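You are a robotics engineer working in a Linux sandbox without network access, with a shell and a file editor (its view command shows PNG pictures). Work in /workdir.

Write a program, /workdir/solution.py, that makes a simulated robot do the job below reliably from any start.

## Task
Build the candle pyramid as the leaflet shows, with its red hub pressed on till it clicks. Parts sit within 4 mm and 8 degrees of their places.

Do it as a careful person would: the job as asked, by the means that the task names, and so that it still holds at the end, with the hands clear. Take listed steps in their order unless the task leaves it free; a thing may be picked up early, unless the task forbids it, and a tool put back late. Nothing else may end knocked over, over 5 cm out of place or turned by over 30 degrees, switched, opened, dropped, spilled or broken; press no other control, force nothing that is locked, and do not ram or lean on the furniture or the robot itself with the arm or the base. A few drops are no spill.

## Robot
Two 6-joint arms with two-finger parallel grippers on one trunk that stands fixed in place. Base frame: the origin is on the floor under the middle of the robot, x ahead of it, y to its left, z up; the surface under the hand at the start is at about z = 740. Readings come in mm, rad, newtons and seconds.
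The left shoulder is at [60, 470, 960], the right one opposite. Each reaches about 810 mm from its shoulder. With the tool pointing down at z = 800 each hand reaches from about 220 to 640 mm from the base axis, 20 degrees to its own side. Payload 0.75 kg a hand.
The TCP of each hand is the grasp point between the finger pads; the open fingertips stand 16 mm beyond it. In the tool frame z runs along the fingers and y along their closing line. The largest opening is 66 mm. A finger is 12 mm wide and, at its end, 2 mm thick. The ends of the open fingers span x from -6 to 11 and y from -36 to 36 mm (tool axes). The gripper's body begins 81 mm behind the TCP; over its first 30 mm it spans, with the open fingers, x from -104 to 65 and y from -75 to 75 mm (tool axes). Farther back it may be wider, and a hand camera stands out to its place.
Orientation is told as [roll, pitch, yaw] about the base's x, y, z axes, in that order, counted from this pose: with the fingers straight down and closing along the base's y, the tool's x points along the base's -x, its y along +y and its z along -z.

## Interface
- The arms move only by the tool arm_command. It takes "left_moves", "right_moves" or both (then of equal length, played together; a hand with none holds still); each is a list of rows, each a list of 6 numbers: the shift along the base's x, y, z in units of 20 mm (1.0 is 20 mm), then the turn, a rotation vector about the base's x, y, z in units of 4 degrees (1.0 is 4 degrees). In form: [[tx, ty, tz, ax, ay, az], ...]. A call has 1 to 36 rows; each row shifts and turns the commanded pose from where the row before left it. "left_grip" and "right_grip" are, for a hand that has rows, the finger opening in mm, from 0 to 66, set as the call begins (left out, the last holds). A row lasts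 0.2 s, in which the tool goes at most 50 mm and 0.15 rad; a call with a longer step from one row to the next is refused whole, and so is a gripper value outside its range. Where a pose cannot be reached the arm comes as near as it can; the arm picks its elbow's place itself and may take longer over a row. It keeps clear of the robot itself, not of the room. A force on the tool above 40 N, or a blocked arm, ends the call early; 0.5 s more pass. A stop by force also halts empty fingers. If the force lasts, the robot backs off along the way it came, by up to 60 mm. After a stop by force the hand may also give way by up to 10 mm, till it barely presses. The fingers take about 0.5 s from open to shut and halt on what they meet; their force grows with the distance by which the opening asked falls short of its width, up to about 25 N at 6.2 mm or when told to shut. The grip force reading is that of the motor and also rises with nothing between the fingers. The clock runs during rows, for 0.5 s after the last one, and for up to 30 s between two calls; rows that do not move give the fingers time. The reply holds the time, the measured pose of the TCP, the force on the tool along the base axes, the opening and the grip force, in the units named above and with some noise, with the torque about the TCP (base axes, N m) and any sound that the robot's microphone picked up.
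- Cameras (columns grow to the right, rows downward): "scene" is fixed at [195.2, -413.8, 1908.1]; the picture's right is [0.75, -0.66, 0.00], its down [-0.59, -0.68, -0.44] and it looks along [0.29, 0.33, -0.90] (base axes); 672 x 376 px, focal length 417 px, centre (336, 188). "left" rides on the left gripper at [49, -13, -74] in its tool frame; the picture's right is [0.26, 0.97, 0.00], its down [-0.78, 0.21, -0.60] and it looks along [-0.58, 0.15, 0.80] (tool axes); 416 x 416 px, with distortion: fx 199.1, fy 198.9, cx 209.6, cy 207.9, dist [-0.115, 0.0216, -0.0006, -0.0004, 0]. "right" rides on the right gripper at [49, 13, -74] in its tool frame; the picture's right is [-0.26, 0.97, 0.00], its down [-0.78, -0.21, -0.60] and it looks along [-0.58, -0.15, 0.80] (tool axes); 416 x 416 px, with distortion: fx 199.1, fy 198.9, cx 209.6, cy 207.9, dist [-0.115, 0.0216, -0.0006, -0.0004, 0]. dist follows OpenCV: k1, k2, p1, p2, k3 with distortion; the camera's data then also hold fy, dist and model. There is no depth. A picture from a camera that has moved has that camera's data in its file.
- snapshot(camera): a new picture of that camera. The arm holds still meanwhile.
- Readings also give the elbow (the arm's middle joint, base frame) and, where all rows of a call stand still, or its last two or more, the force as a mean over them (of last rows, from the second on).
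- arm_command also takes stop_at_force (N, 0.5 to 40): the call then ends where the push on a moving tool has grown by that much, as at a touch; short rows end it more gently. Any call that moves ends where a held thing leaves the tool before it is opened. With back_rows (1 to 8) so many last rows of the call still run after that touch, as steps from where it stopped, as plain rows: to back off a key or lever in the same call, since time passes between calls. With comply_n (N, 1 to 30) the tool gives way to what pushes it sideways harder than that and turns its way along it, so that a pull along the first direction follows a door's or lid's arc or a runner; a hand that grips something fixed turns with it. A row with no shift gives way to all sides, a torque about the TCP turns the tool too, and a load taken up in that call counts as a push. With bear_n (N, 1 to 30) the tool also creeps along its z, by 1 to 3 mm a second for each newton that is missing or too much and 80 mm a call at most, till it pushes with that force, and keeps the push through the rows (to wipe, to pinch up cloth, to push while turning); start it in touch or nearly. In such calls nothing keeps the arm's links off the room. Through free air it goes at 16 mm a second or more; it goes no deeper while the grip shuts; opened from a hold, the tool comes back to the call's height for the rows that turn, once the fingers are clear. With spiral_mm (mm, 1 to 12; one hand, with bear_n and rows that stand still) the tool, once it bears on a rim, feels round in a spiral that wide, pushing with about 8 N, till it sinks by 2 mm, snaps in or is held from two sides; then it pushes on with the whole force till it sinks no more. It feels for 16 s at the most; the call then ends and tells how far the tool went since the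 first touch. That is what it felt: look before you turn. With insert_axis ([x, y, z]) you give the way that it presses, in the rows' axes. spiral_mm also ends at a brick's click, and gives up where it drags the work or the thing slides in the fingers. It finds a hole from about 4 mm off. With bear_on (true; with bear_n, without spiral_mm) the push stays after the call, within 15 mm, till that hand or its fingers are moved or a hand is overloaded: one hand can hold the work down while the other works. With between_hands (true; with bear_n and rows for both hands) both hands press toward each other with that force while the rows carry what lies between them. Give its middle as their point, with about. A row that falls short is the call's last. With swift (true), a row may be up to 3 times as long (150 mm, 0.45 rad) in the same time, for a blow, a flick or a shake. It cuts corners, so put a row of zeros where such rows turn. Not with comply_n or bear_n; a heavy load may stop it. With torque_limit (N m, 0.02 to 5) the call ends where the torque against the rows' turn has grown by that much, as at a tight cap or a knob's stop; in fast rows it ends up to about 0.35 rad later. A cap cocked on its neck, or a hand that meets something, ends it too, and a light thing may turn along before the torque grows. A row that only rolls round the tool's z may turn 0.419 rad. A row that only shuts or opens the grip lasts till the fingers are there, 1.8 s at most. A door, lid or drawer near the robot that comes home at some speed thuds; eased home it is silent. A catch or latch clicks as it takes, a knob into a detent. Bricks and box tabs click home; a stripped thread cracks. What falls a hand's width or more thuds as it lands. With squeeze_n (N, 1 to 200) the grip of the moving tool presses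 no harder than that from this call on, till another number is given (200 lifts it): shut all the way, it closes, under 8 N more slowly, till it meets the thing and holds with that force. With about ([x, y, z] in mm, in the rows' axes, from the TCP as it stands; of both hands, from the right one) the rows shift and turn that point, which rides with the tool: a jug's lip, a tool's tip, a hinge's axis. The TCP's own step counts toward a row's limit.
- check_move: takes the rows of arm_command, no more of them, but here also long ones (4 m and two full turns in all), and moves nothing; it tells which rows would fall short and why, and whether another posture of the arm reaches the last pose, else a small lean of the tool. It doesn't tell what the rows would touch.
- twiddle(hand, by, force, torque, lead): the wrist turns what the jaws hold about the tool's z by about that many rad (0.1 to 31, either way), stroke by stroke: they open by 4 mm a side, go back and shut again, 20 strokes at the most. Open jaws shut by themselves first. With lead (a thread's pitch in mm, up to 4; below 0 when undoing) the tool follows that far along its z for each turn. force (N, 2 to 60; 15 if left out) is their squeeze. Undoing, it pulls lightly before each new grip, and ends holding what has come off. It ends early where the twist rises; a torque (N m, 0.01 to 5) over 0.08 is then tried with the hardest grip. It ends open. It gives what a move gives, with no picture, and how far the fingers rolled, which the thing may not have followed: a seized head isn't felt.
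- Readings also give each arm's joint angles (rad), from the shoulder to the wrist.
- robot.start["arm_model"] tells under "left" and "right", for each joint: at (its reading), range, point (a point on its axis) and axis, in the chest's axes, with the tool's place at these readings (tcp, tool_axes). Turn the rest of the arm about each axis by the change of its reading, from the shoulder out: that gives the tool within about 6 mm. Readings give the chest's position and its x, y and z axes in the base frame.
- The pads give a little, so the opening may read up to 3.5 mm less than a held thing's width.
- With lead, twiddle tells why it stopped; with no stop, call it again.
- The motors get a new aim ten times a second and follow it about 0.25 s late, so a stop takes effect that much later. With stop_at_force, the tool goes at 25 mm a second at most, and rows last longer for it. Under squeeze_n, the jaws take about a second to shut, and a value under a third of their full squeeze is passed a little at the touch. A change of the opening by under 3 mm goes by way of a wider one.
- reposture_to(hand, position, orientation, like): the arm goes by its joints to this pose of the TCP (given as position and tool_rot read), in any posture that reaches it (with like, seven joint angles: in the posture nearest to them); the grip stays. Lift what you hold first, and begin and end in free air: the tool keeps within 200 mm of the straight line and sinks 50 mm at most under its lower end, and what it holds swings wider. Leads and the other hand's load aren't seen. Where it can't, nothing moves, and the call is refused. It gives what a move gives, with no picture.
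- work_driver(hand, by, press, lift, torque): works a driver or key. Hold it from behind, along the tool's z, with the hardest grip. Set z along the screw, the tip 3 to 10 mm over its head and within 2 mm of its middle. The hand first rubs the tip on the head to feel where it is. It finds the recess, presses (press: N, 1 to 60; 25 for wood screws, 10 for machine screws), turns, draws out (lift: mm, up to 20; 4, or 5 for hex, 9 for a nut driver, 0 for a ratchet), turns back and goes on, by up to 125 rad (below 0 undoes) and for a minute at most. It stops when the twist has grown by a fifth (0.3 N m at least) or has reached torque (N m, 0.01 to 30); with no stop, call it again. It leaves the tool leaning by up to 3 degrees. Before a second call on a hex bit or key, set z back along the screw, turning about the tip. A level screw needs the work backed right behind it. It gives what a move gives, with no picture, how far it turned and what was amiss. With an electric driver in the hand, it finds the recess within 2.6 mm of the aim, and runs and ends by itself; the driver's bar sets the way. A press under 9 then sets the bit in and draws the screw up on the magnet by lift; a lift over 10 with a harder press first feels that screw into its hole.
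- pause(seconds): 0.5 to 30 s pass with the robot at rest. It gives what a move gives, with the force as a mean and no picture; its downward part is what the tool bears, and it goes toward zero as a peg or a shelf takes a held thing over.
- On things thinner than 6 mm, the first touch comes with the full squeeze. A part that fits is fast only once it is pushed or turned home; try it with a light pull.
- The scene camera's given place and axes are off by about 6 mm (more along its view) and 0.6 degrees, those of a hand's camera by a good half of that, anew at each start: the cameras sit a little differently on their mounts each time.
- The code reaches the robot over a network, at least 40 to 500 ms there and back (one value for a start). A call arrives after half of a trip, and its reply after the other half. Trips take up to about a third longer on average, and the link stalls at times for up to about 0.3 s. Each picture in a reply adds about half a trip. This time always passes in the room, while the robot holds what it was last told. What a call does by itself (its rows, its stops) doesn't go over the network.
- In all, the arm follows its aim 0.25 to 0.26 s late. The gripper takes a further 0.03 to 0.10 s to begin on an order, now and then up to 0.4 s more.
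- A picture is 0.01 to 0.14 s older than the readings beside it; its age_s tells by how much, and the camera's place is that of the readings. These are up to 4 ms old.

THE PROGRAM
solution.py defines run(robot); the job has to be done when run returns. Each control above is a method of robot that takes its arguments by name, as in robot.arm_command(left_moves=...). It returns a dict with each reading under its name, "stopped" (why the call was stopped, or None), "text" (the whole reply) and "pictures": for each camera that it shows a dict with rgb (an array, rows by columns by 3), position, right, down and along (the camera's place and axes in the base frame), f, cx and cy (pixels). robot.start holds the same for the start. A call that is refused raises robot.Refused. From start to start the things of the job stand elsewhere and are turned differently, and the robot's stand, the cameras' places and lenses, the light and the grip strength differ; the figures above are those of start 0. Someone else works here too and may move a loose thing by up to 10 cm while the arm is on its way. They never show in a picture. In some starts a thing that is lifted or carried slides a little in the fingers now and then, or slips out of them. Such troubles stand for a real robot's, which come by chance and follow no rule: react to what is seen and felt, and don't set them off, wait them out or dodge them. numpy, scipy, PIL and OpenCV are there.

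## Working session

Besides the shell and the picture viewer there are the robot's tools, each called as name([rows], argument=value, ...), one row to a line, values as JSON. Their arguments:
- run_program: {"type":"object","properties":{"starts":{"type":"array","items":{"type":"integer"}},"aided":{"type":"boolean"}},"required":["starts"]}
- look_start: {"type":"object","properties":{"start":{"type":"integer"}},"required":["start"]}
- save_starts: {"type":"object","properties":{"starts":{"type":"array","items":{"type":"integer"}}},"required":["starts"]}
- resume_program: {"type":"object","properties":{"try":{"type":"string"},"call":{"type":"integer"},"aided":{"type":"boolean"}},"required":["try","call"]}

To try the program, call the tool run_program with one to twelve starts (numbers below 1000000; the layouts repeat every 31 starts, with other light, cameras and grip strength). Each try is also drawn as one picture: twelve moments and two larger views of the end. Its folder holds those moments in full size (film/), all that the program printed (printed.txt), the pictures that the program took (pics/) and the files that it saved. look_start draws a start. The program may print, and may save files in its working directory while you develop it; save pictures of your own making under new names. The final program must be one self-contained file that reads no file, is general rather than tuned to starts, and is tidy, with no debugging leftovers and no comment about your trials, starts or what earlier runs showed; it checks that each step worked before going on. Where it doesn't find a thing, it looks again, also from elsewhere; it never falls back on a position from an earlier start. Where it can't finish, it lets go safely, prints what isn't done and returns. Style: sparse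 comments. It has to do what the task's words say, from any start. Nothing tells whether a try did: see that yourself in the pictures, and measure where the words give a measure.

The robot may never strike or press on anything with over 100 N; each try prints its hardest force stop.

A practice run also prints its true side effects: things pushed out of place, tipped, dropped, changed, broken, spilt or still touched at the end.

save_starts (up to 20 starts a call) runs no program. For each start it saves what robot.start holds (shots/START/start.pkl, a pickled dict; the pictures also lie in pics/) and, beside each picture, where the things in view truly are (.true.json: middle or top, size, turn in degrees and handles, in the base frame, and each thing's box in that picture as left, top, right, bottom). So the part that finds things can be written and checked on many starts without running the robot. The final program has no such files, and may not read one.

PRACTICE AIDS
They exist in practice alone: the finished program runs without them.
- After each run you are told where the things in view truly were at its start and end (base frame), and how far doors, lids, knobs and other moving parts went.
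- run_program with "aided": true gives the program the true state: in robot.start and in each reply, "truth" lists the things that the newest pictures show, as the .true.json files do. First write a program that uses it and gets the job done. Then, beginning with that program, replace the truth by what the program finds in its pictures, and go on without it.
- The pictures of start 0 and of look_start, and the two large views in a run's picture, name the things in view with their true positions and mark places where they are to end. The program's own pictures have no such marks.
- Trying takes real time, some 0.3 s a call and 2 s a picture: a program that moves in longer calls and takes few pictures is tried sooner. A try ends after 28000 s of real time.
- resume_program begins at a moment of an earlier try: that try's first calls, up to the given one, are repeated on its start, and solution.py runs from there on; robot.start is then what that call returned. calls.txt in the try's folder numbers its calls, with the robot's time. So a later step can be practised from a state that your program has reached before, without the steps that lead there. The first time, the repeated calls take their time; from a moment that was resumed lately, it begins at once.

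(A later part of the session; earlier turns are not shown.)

```bash
cd /workdir && cat src/h_motion.py
```

```text
# ---------------------------------------------------------------- moving

JOINT_COST = vec(450, 450, 350, 170, 200, 130)
OPEN = 66


class Trouble(Exception):
    """A step that did not work and has to be tried in another way."""


def within_limits(q):
    return ((q > JOINT_LOW) & (q < JOINT_HIGH)).all(-1)


def combinations(*values):
    return [a.ravel() for a in np.meshgrid(*values, indexing="ij")]


def joint_line(a, b, step):
    count = int(norm((b - a) * JOINT_COST) / step) + 1
    return a + (b - a) * np.arange(1, count + 1)[:, None] / count


class Mover(Eyes):
    def __init__(self, robot):
        super().__init__(robot)
        self.random = np.random.default_rng(0)
        self.last = robot.start
        self.floor, self.heard = TABLE_Z, ""
        self.unrest = 0.0

    def other(self, arm):
        return self.arms[OTHER[arm.name]]

    def call(self, control, **arguments):
        self.last = getattr(self.robot, control)(**arguments)
        self.heard += str(self.last.get("heard") or "")
        for arm in self.arms.values():
            arm.read(self.last)
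        return self.last

    def check_holds(self):
        for arm in self.arms.values():
            body = arm.held
            if body and arm.width < min(0.4 * PARTS[body.kind].thickness, 4):
                arm.held = None
                self.lose(body)
                raise Trouble(f"the {body.kind} slipped out")

    def look(self, name, bodies=None):
        pic = self.develop(name, self.robot.snapshot(camera=name)["pictures"][name])
        self.study(pic, bodies)
        return pic

    def distances(self, points, far, ignore):
        """How far each point is from the things and the robot's stand, exact up to its own limit."""
        solids = [(body.shape, body.pose) for body in self.bodies if body.shape and body not in ignore]
        low, high = points.min(0) - 100, points.max(0) + 100
        for shape, pose in solids + [(STAND, Pose())]:
            centre = pose(shape.centre)
            if norm(centre - np.clip(centre, low, high)) < shape.radius:
                d = points - centre
                near = np.flatnonzero(np.einsum("ij,ij->i", d, d) < np.maximum(shape.radius + far, 0) ** 2)
                far[near] = shape.distance(pose.local(points[near]), far[near])
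        return far

    def clearance(self, arm, q, width=None, load=None, ignore=(), cap=40.0, partner=True, fine=False):
        """For each row of joint angles, the room between this arm and everything else, up to a cap.

        For fine work the fingertips' room counts several times, since their place is known best.
        """
        if load is None and arm.held:
            load = arm.held.shape, arm.held.local
        centres, radii = arm.balls(q, arm.width if width is None else width, load)
        points, radii = centres.reshape(-1, 3), np.tile(radii, len(q))
        other = self.other(arm)
        far = self.distances(points, np.minimum(points[:, 2] - self.floor, cap + radii), [*ignore, arm.held, partner or other.held])
        if partner:
            low, high = points.min(0) - 100, points.max(0) + 100
            theirs, sizes = other.balls(other.q[None], other.width)
            for centre, size in zip(theirs[0][sizes > 5], sizes[sizes > 5] + 20):
                if norm(centre - np.clip(centre, low, high)) < size:
                    d = points - centre
                    far = np.minimum(far, np.sqrt(np.einsum("ij,ij->i", d, d)) - size)
        return ((far - radii) * (np.maximum(7 / radii, 1) if fine else 1)).reshape(len(q), -1).min(1)

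    def play(self, arm, path, free=True, settle=1, **options):
        """Runs one arm along a path of joint readings; tells whether it ran to the end."""
        start = arm.settled()
        rows = [row.tolist() for row in arm.rows(path)] + [[0] * 6] * settle
        for first in range(0, len(rows), 36):
            reply = self.call("arm_command", **{arm.name + "_moves": rows[first:first + 36]}, **options)
            if reply["stopped"] or "out of reach" in reply["text"]:
                arm.aim, arm.way = arm.q + arm.sag, np.zeros(6)
                arm.command = arm.read_pose(arm.aim)
                arm.lead_cov[:, 0, 0] += 0.01 ** 2
                self.check_holds()
                return False
        self.check_holds()
        if free:
            arm.learn_lead(start)
        return True

    def grip(self, arm, width, **options):
        return self.call("arm_command", **{arm.name + "_moves": [[0] * 6], arm.name + "_grip": float(width)}, **options)

    def line(self, arm, goal, step):
        """Joint readings along the straight way to a pose."""
        start = arm.pose_at(arm.settled())
        twist = start.twist_to(goal)
        count = int(max(norm(twist[:3]), 250 * norm(twist[3:])) / step) + 1
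        path = np.array([arm.solve(start.moved(twist * k / count)) for k in range(1, count + 1)])
        if (np.abs(np.diff([arm.q, *path], axis=0)) > 1).any() or (path[:, 2] < 0.3).any():
            raise Trouble("out of reach")
        return path

    def slide(self, arm, goal, step=20, **options):
        return self.play(arm, self.line(arm, goal, step), **options)

    def reach(self, arm, goal, tolerance=0.8, point=(0, 0, 0), step=15, weights=vec(1, 1, 1)):
        """Slides to a pose and corrects until a point of the tool is there."""
        for k in range(7):
            if norm((arm.pose(point) - goal(point)) * weights) < tolerance * (1 + 0.15 * k) and norm(rotvec(arm.pose.R @ goal.R.T)) < DEG:
                break
            if not self.slide(arm, goal, step):
                raise Trouble("the arm was stopped")

    def lower(self, arm, goal, step, wobble=0.0):
        """Slides into contact; the wrist may circle meanwhile to work a peg into its hole."""
        path = self.line(arm, goal, step)
        phase = np.arange(len(path)) * 1.1
        size = wobble / HAND * np.minimum(np.arange(len(path))[::-1] / 3, 1)
        sideways = size * np.sin(phase) / np.sin(path[:, 4])
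        path[:, 3:] += np.column_stack([sideways, size * np.cos(phase), -sideways * np.cos(path[:, 4])])
        return self.play(arm, path, free=False)

    def relax(self, arm):
        """Takes the strain out of an arm that presses on something."""
        arm.aim, arm.way = arm.q + arm.sag, np.zeros(6)
        self.play(arm, [arm.q], free=False, settle=0)

    def route(self, arm, goal, margin=25):
        """Corners of a free way through joint space: out of the clutter at both ends, and over it between them."""
        ends = np.array([arm.q, goal])
        room, tools = self.clearance(arm, ends), arm.pose_at(ends)

        def free(*corners):
            q = np.vstack([joint_line(a, b, 15) for a, b in zip(corners, corners[1:])])
            steps = norm((q[:, None] - ends) * JOINT_COST, axis=2)
            need = np.minimum((np.minimum(room * 0.7, room) - 1 + 0.04 * steps).min(1), margin)
            floor = np.minimum((tools.p[:, 2] - 15 + 0.08 * steps).min(1), TABLE_Z + 170)
            return (arm.pose_at(q).p[:, 2] >= floor).all() and (self.clearance(arm, q, cap=margin + 1) >= need).all()

        if free(*ends):
            return [goal]
        exits = []
        for end, tool in zip(ends, tools):
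            outs = [arm.solve(tool.shifted(vec(*-back * tool.R[:2, 2], up)))
                    for up, back in ((70, 0), (50, 60), (10, 70), (30, 0), (140, 0), (60, 140))]
            exits.append([out for out in outs if within_limits(out) and np.abs(out - end).max() < 1 and free(end, out)] + [end])
        for attempt in range(40):
            varied = attempt > 4
            outs = np.array([choices[self.random.integers(len(choices)) * varied] for choices in exits])
            lifts = vec(0, -0.18, 0, 0, 0, 0) * (attempt % 5) + varied * self.random.normal(0, 0.2, (2, 6))
            way = [ends[0], outs[0], *np.clip(outs + lifts, JOINT_LOW, JOINT_HIGH), outs[1], goal]
            if free(*way[1:-1]):
                for k in (3, 2, 2, 1):
                    if k < len(way) - 1 and free(way[k - 1], way[k + 1]):
                        del way[k]
                return way[1:]
        return None

    def travel(self, arm, goal, **options):
        """Goes to a posture; the other arm makes way if need be."""
        other = self.other(arm)
        (mine,), sizes = arm.balls(goal[None], OPEN)
        (theirs,), their_sizes = other.balls(other.q[None], OPEN)
        corners = (norm(mine[:, None] - theirs, axis=2) - sizes[:, None] - their_sizes).min() > 70 and self.route(arm, goal)
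        if not corners:
            self.park(other)
            corners = self.route(arm, goal)
        self.follow(arm, corners, **options)

    def follow(self, arm, corners, **options):
        if not corners:
            raise Trouble("no free way")
        path = [arm.q]
        for corner in corners:
            path += [*joint_line(path[-1], corner, 42), corner]
        if not self.play(arm, np.array(path[1:]), **options):
            raise Trouble("the arm was stopped")

    def park(self, arm):
        if np.abs(arm.q - arm.ready).max() > 0.1:
            self.follow(arm, self.route(arm, arm.ready))

    def viewpoints(self, arm, target, distances, slopes, azimuths=np.arange(0, 360, 15) * DEG):
        """Joint angles at which the hand's camera faces a point, with the distance and direction of each view."""
        distance, slope, azimuth, roll = combinations(distances, slopes, azimuths, np.arange(-180, 180, 30) * DEG)
        sight = unit(vec(-0.22, 0, 1))
        R = tool_axes(azimuth, np.pi / 2 - slope, roll)
        direction = R[..., 2]
        R = R @ turn_onto(sight, EZ)
        q = arm.solve(Pose(target - direction * distance[:, None] - R @ arm.camera.local.p, R))
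        ok = within_limits(q)
        return q[ok], distance[ok], direction[ok]

    def travel_to_best(self, arm, q, cost, room=30):
        """Goes to the cheapest of these postures that is free and can be got to."""
        q = q[np.argsort(cost + norm((q - arm.q) * JOINT_COST, axis=1) / 1500)[:600]]
        for first in range(0, len(q), 50):
            batch = q[first:first + 50]
            for goal in batch[self.clearance(arm, batch, OPEN) > room][:2]:
                corners = self.route(arm, goal)
                if corners:
                    return self.follow(arm, corners, **{arm.name + "_grip": OPEN})
        raise Trouble("no place for the camera")

    def view(self, arm, target, distance, slope, azimuth=None):
        """Takes the hand's camera as near to the given view as it can get."""
        q, distances, directions = self.viewpoints(arm, target, distance * vec(1, 1.3, 1.7, 2.3), slope + vec(0, -15, 15, -30, 30) * DEG)
        cost = np.log(distances / distance) * 1.5 + np.abs(np.arcsin(-directions[:, 2]) - slope)
        if azimuth is not None:
            cost += np.abs(wrap(np.arctan2(directions[:, 1], directions[:, 0]) - azimuth)) * np.cos(slope)
        self.travel_to_best(arm, q, cost)

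    def in_sight(self, arm, q, points):
        """How well the hand's camera sees each point from each posture, from 0 to 1."""
        cameras = arm.pose_at(q) * arm.camera.local
        local = cameras.inv()(points)
        rays = points - cameras.p[:, None]
        x, y, z = np.moveaxis(arm.pose_at(q).inv()(points) - arm.camera.local.p, -1, 0)
        below_fingers = x > -0.5 * z
        over_stand = rays[..., 2] * (STAND_EDGE[0] - cameras.p[:, :1]) > rays[..., 0] * (STAND_EDGE[1] - cameras.p[:, 2:])
        framed = np.abs(local[..., :2]).max(-1) < local[..., 2]
        return (below_fingers & framed & (over_stand | (cameras.p[:, :1] > STAND_EDGE[0]))) * np.clip(2.6 - norm(rays, axis=2) / 220, 0, 1)

    def search(self, bodies, views):
        """Takes pictures from one place after another until these bodies are surely known; tells whether they are."""
        grid = np.column_stack(combinations(np.arange(200, 740, 40.0), np.arange(-700, 600, 40.0), [TABLE_Z + 20]))
        need = np.ones(len(grid))
        kinds = [kind for kind in COUNTS if any(body.kind == kind for body in bodies)]
        for count in range(views):
            unsure = [body for body in bodies if not body.sure]
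            if not unsure:
                break
            self.floor = max([TABLE_Z] + [rest.top for rest in RESTS for body in unsure if body.lost and rest.kind == body.kind != "leaflet"])
            weight = need * (0.02 + any(body.lost for body in unsure))
            for body in unsure:
                if body.shape:
                    spread = 100 if body.lost else 30
                    weight += need ** 0.3 * 3 * np.exp(-0.5 * (norm(grid - body.pose(body.shape.centre), axis=1) / spread) ** 2)
            options = []
            for arm in self.arms.values():
                if not arm.held:
                    targets = grid[self.random.choice(len(grid), 12, p=weight ** 2 / (weight ** 2).sum())]
                    q = np.vstack([self.viewpoints(arm, target, vec(300, 400), vec(50, 70) * DEG)[0] for target in targets])
                    q = self.random.permutation(q)[:500]
                    q = q[(arm.pose_at(q).p[:, 2] > self.floor + 50) & (arm.pose_at(q).p[:, 1] * arm.sign < 0)]
                    if len(q):
                        options.append((arm, q, -2 * np.log(self.in_sight(arm, q, grid) @ weight + 1e-3)))
            try:
                arm, q, cost = min(options, key=lambda option: option[2].min())
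                self.travel_to_best(arm, q, cost)
                need *= 1 - 0.75 * self.in_sight(arm, arm.q[None], grid)[0]
                self.discover(self.look(arm.name), kinds)
            except (Trouble, ValueError):
                self.floor = TABLE_Z
                for arm in self.arms.values():
                    self.park(arm)
        self.floor = TABLE_Z
        return all(body.sure for body in bodies)

    def survey(self):
        """Finds all things: the large ones from the scene camera, then the rest from the hands' cameras."""
        self.floor = max(rest.top for rest in RESTS if rest.kind != "leaflet")
        for name, arm in self.arms.items():
            self.study(self.develop(name, self.robot.start["pictures"][name]))
            self.play(arm, [arm.q - vec(0, 0.12, 0, 0, 0, 0)])
            self.park(arm)
        self.discover(self.look("scene"), LANDMARKS)
        for arm in self.arms.values():
            self.view(arm, vec(450, -50, TABLE_Z) if self.base.lost else self.base.pose.p, 350, 60 * DEG)
            self.discover(self.look(arm.name))
            self.park(arm)
        if not self.search(self.bodies, 9):
            self.thorough = True
            self.search(self.of_kind(*STEPS), 8)
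```

```bash
cd /workdir && cat src/i_plan.py src/j_handle.py
```

```text
# ---------------------------------------------------------------- grips and seats

BACK_OFF, HOVER = 45, 18


def backed(distance):
    return Pose((0, 0, -distance))


def turned(angle):
    return Pose(R=rot_z(angle))


class Part:
    """How a kind of part is held and where it sits.

    A hold is (point, finger depth beyond it, tilts of the tool, cost, roll about x).  Rolled holds are too rough for
    seating a part and only serve to shift it.  `entry` is how far the part goes into its seat.
    """

    def __init__(self, shape, thickness, opening, turns, holds, host=None, seats=(), entry=0.0, rise=None, azimuth=0):
        self.thickness, self.opening, self.host, self.seats = thickness, opening, host, list(seats)
        self.entry, self.rise = entry, (rise or entry) + HOVER
        self.period = 2 * np.pi / turns if turns < 24 else 0
        self.turns = turned(np.arange(turns) * 2 * np.pi / turns)
        rows = [(*point, depth, tilt, flip, roll, cost + 0.3 * ((min(abs(tilt), 100) - 40) / 30) ** 2 + 0.4 * (tilt < 0) + 0.5 * flip)
                for point, depth, tilts, cost, roll in holds for tilt in tilts for flip in (0, 1)]
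        *point, depth, tilt, flip, roll, costs = np.array(rows).T
        R = rot_x(roll * DEG) @ tool_axes(azimuth * DEG, tilt * DEG, flip * np.pi)
        grips = Pose(np.transpose(point) - R @ PAD + R[..., 2] * depth[:, None], R)
        balls = hand_balls(opening)[hand_balls(opening)[:, 2] < -60]
        room = [(shape.distance(points, np.full(len(balls), 99.0)) - balls[:, 3]).min() for points in grips(balls[:, :3])]
        self.grips, self.costs = grips[np.array(room) > 1], costs[np.array(room) > 1]


def on_axis(height, depth, tilts, cost=0.0):
    return (0, 0, height), depth, tilts, cost, 0


ASKEW = (45, 60, 75, 90, 115, 135)
PARTS = dict(
    base=Part(BASE, 15, 40, 24, [on_axis(32, 6, (15, 30, 45))]),
    turntable=Part(TURNTABLE, 13, 40, 24, [on_axis(88, 7, (35, 50, 65, 80)), on_axis(70, 7, (50, 65, 80), 0.15)], "base", [Pose((0, 0, 20))], 20),
    tree=Part(TREE, 27, 46, 24, [on_axis(22, 5, (15, 30, *ASKEW))], "turntable", [Pose((*xy, 29.7)) for xy in TREE_HOLES], 7.3),
    pillar=Part(PILLAR, 13, 34, 24, [on_axis(z, 7, (30, 45, 60, 75), (z - 70) / 200) for z in (70, 105, 130)] + [on_axis(105, 2.5, ASKEW, 1)],
                "base", [Pose((*xy, 8)) for xy in PILLAR_HOLES], 12),
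    yoke=Part(YOKE, 12, 30, 3, [((0, r, 5.5), 0.5, (20, 30, 40, 50), 0, 0) for r in (34, 44)], "base", [Pose((0, 0, 170))], 12, 60, -90),
    candle=Part(CANDLE, 12, 34, 24, [on_axis(52, 7, (15, 30, 45, 60, 75)), on_axis(48, 2, ASKEW, 1)],
                "base", [Pose((*xy, 23.8)) for xy in CUPS], 12.7),
    hub=Part(HUB, 62.5, OPEN, 24, [on_axis(16, 6, (30, 45, 60, 75))], "turntable", [Pose((0, 0, 195))], 13),
    vane=Part(VANE, 8, 19, 1, [((x, 0, 5), 0, range(-60, 61, 15), x / 25, 0) for x in (3, 14, 27)]
              + [((23, 0, 4.6), 3, range(-50, 51, 25), 1, roll) for roll in (-165, -145, -120, -30, 20, 40, 60, 75)], "hub", SLOTS, 16.4))


def strain(q):
    """A cost for joints near their limits, infinite beyond them."""
    margin = np.minimum(q - JOINT_LOW, JOINT_HIGH - q)
    return np.where(within_limits(q), (np.maximum(1 - margin / vec(0.2, 0.2, 0.5, 0.4, 0.3, 0.4), 0) ** 2).sum(-1), np.inf)


def cheapest(options):
    """The option (cost, ...) with the least finite cost, or None."""
    return min((option for option in options if np.isfinite(option[0])), key=lambda option: option[0], default=None)


class Planner(Mover):
    def access(self, arm, body, poses, grips, rise, wanted=True):
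        """Costs [pose, grip] of holding a body there, with room to leave upward with it and backward without it."""
        part = PARTS[body.kind]
        tools = poses[:, None] * grips
        stations = [tools * backed(BACK_OFF * s) for s in (0, 0.4, 1)] + [tools.shifted(EZ * rise * s) for s in (0.5, 1) if rise]
        q = np.array([arm.solve(station) for station in stations])
        cost = np.where(wanted & (np.ptp(q, axis=0) < 0.9).all(-1), strain(q).max(0), np.inf)
        cost += norm((q[0] - arm.ready) * JOINT_COST, axis=-1) / 1500 + self.random.random(cost.shape) * self.unrest
        room = np.full(cost.shape, 12.0)
        for k, station in enumerate(q):
            ok = np.isfinite(cost) & (room > 3)
            if ok.any():
                width = part.opening if k < 3 else part.thickness
                room[ok] = np.minimum(room[ok], self.clearance(arm, station[ok], width, False, [body], 12, False, True))
        return np.where(room > 3, cost + (1 - room / 12) ** 2, np.inf)

    def takings(self, arm, body, pose=None, wanted=True):
        """For each grip, the cost of taking a body with it and the tool's pose on the body."""
        part = PARTS[body.kind]
        cost = self.access(arm, body, (pose or body.pose) * part.turns, part.grips, 40, wanted)
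        return cost.min(0) + part.costs, part.turns[cost.argmin(0)] * part.grips

    def settings(self, arm, body, goal, rise, wanted=True):
        """For each grip, or the one that the body is held with, the cost of setting it at a goal and its pose there."""
        part = PARTS[body.kind]
        grips = body.local.inv()[None] if body is arm.held else part.grips
        if goal.p[2] > TABLE_Z + 100:
            wanted = wanted & (np.abs(grips.R[:, 2, 1]) < 0.25) & (grips.R[:, 2, 2] < 0.3)
        cost = self.access(arm, body, goal * part.turns, grips, rise, wanted)
        return cost.min(0), goal * part.turns[cost.argmin(0)]

    @contextlib.contextmanager
    def supposing(self, angle):
        """Plans as if the rotor were turned."""
        start, self.rotor.local = self.rotor.local, turned(angle) * self.rotor.local
        try:
            yield
        finally:
            self.rotor.local = start

    def seatings(self, body, wanted, turning):
        """Costs of seating a body with each wanted grip of each arm, as {(arm, seat, turn of the rotor): costs}."""
        costs = {}
        for angle in np.arange(-160, 181, 20) * DEG if turning else [0]:
            effort = 0.4 * bool(angle) + 0.25 * abs(angle)
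            with self.supposing(angle):
                for (arm, grips), seat in itertools.product(wanted.items(), self.free_seats(body.kind)):
                    if np.any(grips):
                        goal = self.host(body.kind).pose * seat
                        costs[arm, seat, angle] = self.settings(arm, body, goal, PARTS[body.kind].rise, grips)[0] + effort
        return costs

    def can_turn(self, kind):
        return kind == "tree" or kind == "vane" and len(self.free_seats(kind)) < len(SLOTS)

    def plan(self, kind, sources, turning):
        """For each seat that can be filled, the best way as (cost, arm, body, grip, seat, turn of the rotor)."""
        takings = {(arm, body): self.takings(arm, body) for arm in self.arms.values() for body in sources}
        wanted = {arm: np.isfinite([takings[arm, body][0] for body in sources]).any(0) for arm in self.arms.values()}
        options = []
        for (arm, seat, angle), setting in self.seatings(sources[0], wanted, turning).items():
            for body in sources:
                total = takings[arm, body][0] + setting + 0.5 * body.failures + 3 * bool(body.seat)
                options.append((total.min(), arm, body, takings[arm, body][1][total.argmin()], seat, angle))
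        plans = [cheapest(option for option in options if option[4] is seat) for seat in self.free_seats(kind)]
        return [plan for plan in plans if plan]

    def handle(self, angle):
        """The best way to turn the rotor, by its column or later by a vane, as (cost, arm, body, grip)."""
        options = []
        for arm, body in itertools.product(self.arms.values(), [vane for vane in self.of_kind("vane") if vane.seat] or [self.rotor]):
            if not arm.held:
                part = PARTS[body.kind]
                grips = part.turns[:, None] * part.grips
                cost = np.where(np.abs(grips.R[..., 2, 1]) < 0.1, part.costs - (body.kind == "vane") * grips.p[..., 0] / 12, np.inf)
                for share in (0, 0.5, 1.1):
                    start = arm.solve(body.pose * grips)
                    with self.supposing(angle * share):
                        cost = cost + self.access(arm, body, body.pose * part.turns, part.grips, 0, np.isfinite(cost)) / 2
                        cost[np.abs(arm.solve(body.pose * grips) - start).max(-1) > 2.2] = np.inf
                options.append((cost.min(), arm, body, grips[np.unravel_index(cost.argmin(), cost.shape)]))
        return cheapest(options)

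    def room_around(self, body, pose, cap):
        points = pose(body.shape.skin)
        return self.distances(points, np.full(len(points), float(cap)), [body]).min()

    def stopovers(self, arm):
        """Free places on the table for what an arm holds, each with the cost of seating it from there."""
        body, places = arm.held, []
        rests = [rest.pose for rest in RESTS if rest.kind == body.kind and rest.on_table]
        as_held = Pose(-EZ * (body.shape.corners @ body.pose.R[2]).min(), body.pose.R)
        for k in range(900):
            spot = Pose(self.random.uniform((260, -260, TABLE_Z), (520, 300, TABLE_Z)), rot_z(self.random.uniform(0, 2 * np.pi)))
            place = spot * (self.random.choice(rests) if k < 800 else as_held)
            if len(places) < (50 if k < 800 else 1) and self.room_around(body, place, 30) > 25:
                places += [place] * bool(np.isfinite(self.settings(arm, body, place, 30)[0][0]))
        arm.held = None
        needs = dict.fromkeys(self.arms.values(), np.full(len(PARTS[body.kind].costs), np.inf))
        for (taker, _, _), costs in self.seatings(body, dict.fromkeys(needs, True), self.can_turn(body.kind)).items():
            needs[taker] = np.minimum(needs[taker], costs)
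        onward = [min((self.takings(taker, body, place, np.isfinite(need))[0] + need).min() for taker, need in needs.items()) for place in places]
        arm.held = body
        return list(zip(np.minimum(onward, 20), places))

    def remoteness(self, spot):
        """By how much a base at this spot is too far off for one of the arms."""
        return max(norm((spot - self.arms[name].shoulder)[:2]) - limit for name, limit in (("left", 698), ("right", 660)))

    def base_sites(self):
        """Free places for the base that both arms reach well, each with a cost."""
        places = []
        for x, y in zip(*combinations(np.arange(340, 580, 12.0), np.arange(-220, 120, 12.0))):
            spot = vec(x, y, TABLE_Z)
            cost = max(self.remoteness(spot) + 50, 0) / 25 + norm(spot - self.base.pose.p) / 100
            room = self.room_around(self.base, Pose(spot), 35) if self.remoteness(spot) < self.remoteness(self.base.pose.p) - 10 else 0
            if room > 8:
                places.append((cost + 2 * (1 - room / 35) ** 2, Pose(spot, self.base.pose.R)))
        return sorted(places, key=lambda place: place[0])[:12]

    def watch(self, arm, target, points, distance=150, across=None):
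        """Brings a free hand's camera to where it sees most of these points, if need be across another line of sight."""
        q, distances, directions = self.viewpoints(arm, target, distance * vec(1, 1.3, 1.8, 2.4), vec(20, 35, 50) * DEG)
        cost = np.log(distances) + np.abs(directions[:, 2] + 0.5) + 0.5 * strain(q) + self.random.random(len(q)) * self.unrest
        if across is not None:
            cost += 1.5 * (directions @ unit(across * (1, 1, 0))) ** 2
        worker = self.other(arm)
        scene = [(worker.shape, worker.pose), *worker.solids(arm.name)]
        scene += [(body.shape, body.pose) for body in self.bodies if not body.lost and body is not worker.held]
        cameras = arm.pose_at(q) * arm.camera.local
        for point in points:
            rays = cameras.p - point
            local = (cameras.inv() * Pose(point)).p
            hidden = np.abs(local[:, :2]).max(1) > 0.95 * local[:, 2]
            hidden |= cast(scene, point, rays / norm(rays, axis=1, keepdims=True))[0] < distances
            own = [(shape, arm.camera.local.inv()) for shape in (fingers(OPEN - 6), hand_body(OPEN))]
            hidden |= cast(own, np.zeros(3), local / norm(local, axis=1, keepdims=True))[1] >= 0
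            cost += 4 / len(points) * hidden
        self.travel_to_best(arm, q, cost, 22)


# ---------------------------------------------------------------- handling

class Handler(Planner):
    def confirm(self, arm, body):
        """Looks at a body and makes sure that it is still about where it was."""
        pic = self.look(arm.name, [body])
        if body in pic.fits and pic.fits[body].count > 25 and pic.fits[body].support < 0.4 and not body.seat or body.lost:
            self.lose(body)
            self.discover(pic, [body.kind])
            raise Trouble(f"the {body.kind} is not where it was")

    def approach(self, arm, body, grip, tolerance):
        """Brings the open fingers around a body."""
        self.travel(arm, arm.solve(body.pose * grip * backed(BACK_OFF)), **{arm.name + "_grip": PARTS[body.kind].opening})
        if not body.seat:
            body.loosen(variances((2, 2, 0.3), (0.3, 0.3, 2)))
        for distance in (14, 0):
            self.confirm(arm, body)
            self.reach(arm, body.pose * grip * backed(distance), tolerance + distance / 10)

    def pick(self, arm, body, grip):
        part = PARTS[body.kind]
        self.tag = "pick " + body.kind  #DEV
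        self.approach(arm, body, grip, 0.8)
        self.confirm(arm, body)
        self.log("at grip", arm.pose.twist_to(body.pose * grip))  #DEV
        if norm(arm.pose.p - (body.pose * grip).p) > 1.3:
            self.reach(arm, body.pose * grip, 1)
        self.grip(arm, 0, squeeze_n=6)
        self.grip(arm, 0, squeeze_n=200)
        self.log("closed", arm.width, arm.pose.twist_to(body.pose * grip))  #DEV
        if not -4 < arm.width - part.thickness < 6.5:
            self.let_go(arm, part.opening)
            self.lose(body)
            raise Trouble(f"the {body.kind} is not in the grip")
        local = arm.pose.inv() * body.pose
        centred = Pose(R=turn_onto(local.R @ grip.R[:, 1], EY) @ local.R)
        contact = grip(PAD)
        body.put(arm, centred.shifted(local(contact) * (1, 0, 1) - centred(contact)), variances(0, 0))
        body.seat, body.trust, arm.held = None, 0.8, body
        self.unsettle(arm, 1.0, 2.0)
        self.slide(arm, arm.pose.shifted(EZ * 40), 5, free=False)
        before = body.local  #DEV
        self.look(arm.name, [body])
        self.log("lifted", arm.width, before.twist_to(body.local))  #DEV

    def unsettle(self, arm, mm, degrees):
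        """Allows for the held part having slid or swung between the fingers."""
        to_origin = lever(arm.held.local.p - PAD + 5 * EZ)
        arm.held.loosen(to_origin @ variances(mm * vec(1, 0.3, 1), degrees * vec(0.6, 1, 0.6)) @ to_origin.T)

    def let_go(self, arm, opening):
        self.grip(arm, opening, squeeze_n=200)
        self.slide(arm, arm.pose * backed(BACK_OFF), 8, free=False)

    def aim(self, arm, goal, height):
        """The tool's pose that holds its part this high over a goal."""
        part, body = PARTS[arm.held.kind], arm.held
        now = goal.inv() * body.pose
        turn = heading((turn_onto(now.R[:, 2], EZ) @ now.R)[:, 0])
        return (goal * turned(turn - wrap(turn, part.period) if part.period else turn) * body.local.inv()).shifted(EZ * height)

    def hover(self, arm, goal, rise):
        """Carries the held part to above a goal."""
        cost, poses = self.settings(arm, arm.held, goal, rise)
        if not np.isfinite(cost[0]):
            raise Trouble("the place is out of reach")
        self.travel(arm, arm.solve((poses[0] * arm.held.local.inv()).shifted(EZ * rise)))
        self.unsettle(arm, 1.5, 2)

    def put_down(self, arm, places):
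        """Sets the held part on the table, at the best of these (cost, pose)."""
        body = arm.held
        self.tag = "down " + body.kind  #DEV
        best = cheapest((cost + self.settings(arm, body, place, 30)[0][0], place) for cost, place in places)
        if not best:
            raise Trouble("no place on the table")
        place = best[1]
        self.log("put down", body.kind, best[0], place.p.round(), place.tilt() / DEG)  #DEV
        self.hover(arm, place, 30)
        self.look(arm.name)
        self.reach(arm, self.aim(arm, place, 6), 1.5, body.local.p, 5)
        self.lower(arm, self.aim(arm, place, -4), 1.5)
        self.relax(arm)
        body.put(None, Pose((*body.pose.p[:2], place.p[2]), body.pose.R), variances((4, 4, 1), (2, 2, 4)))
        arm.held = None
        self.let_go(arm, PARTS[body.kind].opening)
        self.confirm(arm, body)

    def inspect(self, arm):
        """Looks with both hands at the held part and at what it goes onto."""
        near = dict(tree=["turntable"], yoke=["turntable", "pillar"], hub=["turntable", "yoke"], vane=["turntable", "yoke", "hub", "vane"])
        bodies = [self.base, arm.held] + [body for body in self.of_kind(*near.get(arm.held.kind, ())) if body.seat]
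        host = self.host(arm.held.kind)
        fits = [self.look(name, bodies).fits.get(host) for name in (arm.name, OTHER[arm.name])]
        if any(fit and fit.bad for fit in fits) and not any(fit and fit.good for fit in fits):
            self.lose(self.base)
            raise Trouble("the pyramid is not where it was")

    def push(self, arm, seat, height, wobble, stray=0):
        """Lowers the held part toward a height over its seat; gives the height that it is then seen at."""
        host = self.host(arm.held.kind)
        goal = self.aim(arm, host.pose * seat, height).shifted(stray)
        self.lower(arm, goal, max(0.5 if wobble else 1.5, norm(goal.p - arm.pose.p) / 30), wobble)
        self.unsettle(arm, 1.0, 1.5)
        self.base.loosen(variances((0.2, 0.2, 0), (0, 0, 0.1)))
        if host is not self.base or arm.held.kind == "yoke":
            self.rotor.loosen(variances(0.1, (0.4, 0.4, 3)))
        self.inspect(arm)
        self.report(arm, host, seat, "pushed")  #DEV
        return (host.pose * seat).local(arm.held.pose.p)[2]

    def press_home(self, arm, seat, height):
        """Pushes a part that has entered its seat to the bottom, the hub until it clicks; tells whether it got there."""
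        hub = arm.held.kind == "hub"
        for beyond in (3, 8, 15, 24, 34) if hub else (3, 8, 15):
            if self.clicked() if hub else height < 1.3:
                return True
            height = self.push(arm, seat, -beyond, 1.0 * (beyond > 3))
        return height < 2.8 or hub and self.clicked()

    def clicked(self):
        return "snap" in self.heard or "click" in self.heard

    def thread_yoke(self, arm, seat):
        """Lowers the yoke over the tip of the shaft, which may lean."""
        for height in (215, 213, 196):
            goal = self.aim(arm, self.base.pose * seat, 0)
            goal = goal.shifted(self.rotor.pose((0, 0, height)) - (goal * arm.held.local).p)
            self.reach(arm, goal, 1, arm.held.local.p, 5, vec(1, 1, 0.3))
            self.inspect(arm)
            self.report(arm, self.base, seat, "thread")  #DEV
        self.reach(arm, self.aim(arm, self.base.pose * seat, PARTS["yoke"].entry + 9), 2, arm.held.local.p, 3)

    def insert(self, arm, seat):
        body = arm.held
        part, host = PARTS[body.kind], self.host(body.kind)
        self.tag = "set " + body.kind  #DEV
        self.hover(arm, host.pose * seat, part.rise)
        target = (host.pose * seat)((0, 0, part.rise - HOVER))
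        skin = body.pose(body.shape.skin)
        near = np.exp(-norm(skin - target, axis=1) / (100 if body.kind == "yoke" else 30))
        points = [*self.random.choice(skin, 8, p=near / near.sum()), *target + 9 * level(np.arange(4) * np.pi / 2) + 3 * EZ]
        self.watch(self.other(arm), target, points, 220 if body.kind == "yoke" else 150, target - arm.camera.pose.p)
        self.inspect(arm)
        self.report(arm, host, seat, "far")  #DEV
        if body.kind == "yoke":
            self.thread_yoke(arm, seat)
        self.reach(arm, self.aim(arm, host.pose * seat, part.entry + 6), 2, body.local.p, 5)
        self.heard = ""
        for attempt in range(12):
            self.inspect(arm)
            self.report(arm, host, seat, "over")  #DEV
            stray = self.random.normal(0, 0.7 * (attempt > 3), 3) * (1, 1, 0)
            self.reach(arm, self.aim(arm, host.pose * seat, part.entry + 3).shifted(stray), 0.6, body.local.p, 5, vec(1, 1, 0.3))
            height = self.push(arm, seat, part.entry - 7, 1.5 * (attempt > 0), stray)
            if (height < part.entry - 2.5 or self.clicked()) and self.press_home(arm, seat, height):
                break
            now = (host.pose * seat).local(body.pose.p)[2]
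            self.slide(arm, arm.pose.shifted(EZ * (5 + max(part.entry - now, 0))), 5, free=False)
            self.unsettle(arm, 0.7, 1)
        else:
            raise Trouble(f"the {body.kind} does not go in")
        self.relax(arm)
        body.put(host, host.pose.inv() * body.pose, variances(1.5, 2))
        body.seat, body.trust, arm.held = seat, 0.4, None
        self.let_go(arm, part.opening)
        self.tag = "done " + body.kind  #DEV
        if body.kind in ROTOR:
            self.rotor.loosen(variances(0.1, (0.5, 0.5, 4)))
        for name in HANDS:
            self.look(name)
        self.log("sits", body.kind, "after", attempt + 1, seat.local(body.local.p), body.local.tilt() / DEG, body.trust)  #DEV

    def turn_rotor(self, angle):
        """Turns the rotor with a light grip on its column, or with a seated vane lying loosely between the fingers."""
        self.tag = "turn"  #DEV
        for step in np.clip(angle, -80 * DEG, 80 * DEG) * vec(1, 0.75, 0.5, 0.3):
            best = self.handle(step)
            if best:
                break
        else:
            raise Trouble("the rotor is out of reach")
        _, arm, body, grip = best
        part, before = PARTS[body.kind], self.rotor.local
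        self.park(self.other(arm))
        self.approach(arm, body, grip, 1.5)
        if body is self.rotor:
            self.grip(arm, 0, squeeze_n=5)
        else:
            self.grip(arm, part.thickness + 6)
        angles = np.linspace(0, step + np.sign(step) * 3 * DEG, int(abs(step) / DEG / 3) + 3)[1:]
        self.play(arm, arm.solve(self.base.pose * turned(angles) * self.base.pose.inv() * body.pose * grip), free=False, settle=3)
        self.rotor.local = turned(step) * self.rotor.local
        self.rotor.loosen(variances(0.2, (0.7, 0.7, 5)))
        self.base.loosen(variances((1, 1, 0), (0, 0, 0.5)))
        self.relax(arm)
        self.let_go(arm, part.opening)
        self.look(arm.name)
        self.log("turned", arm.name, step / DEG, before.twist_to(self.rotor.local))  #DEV
```

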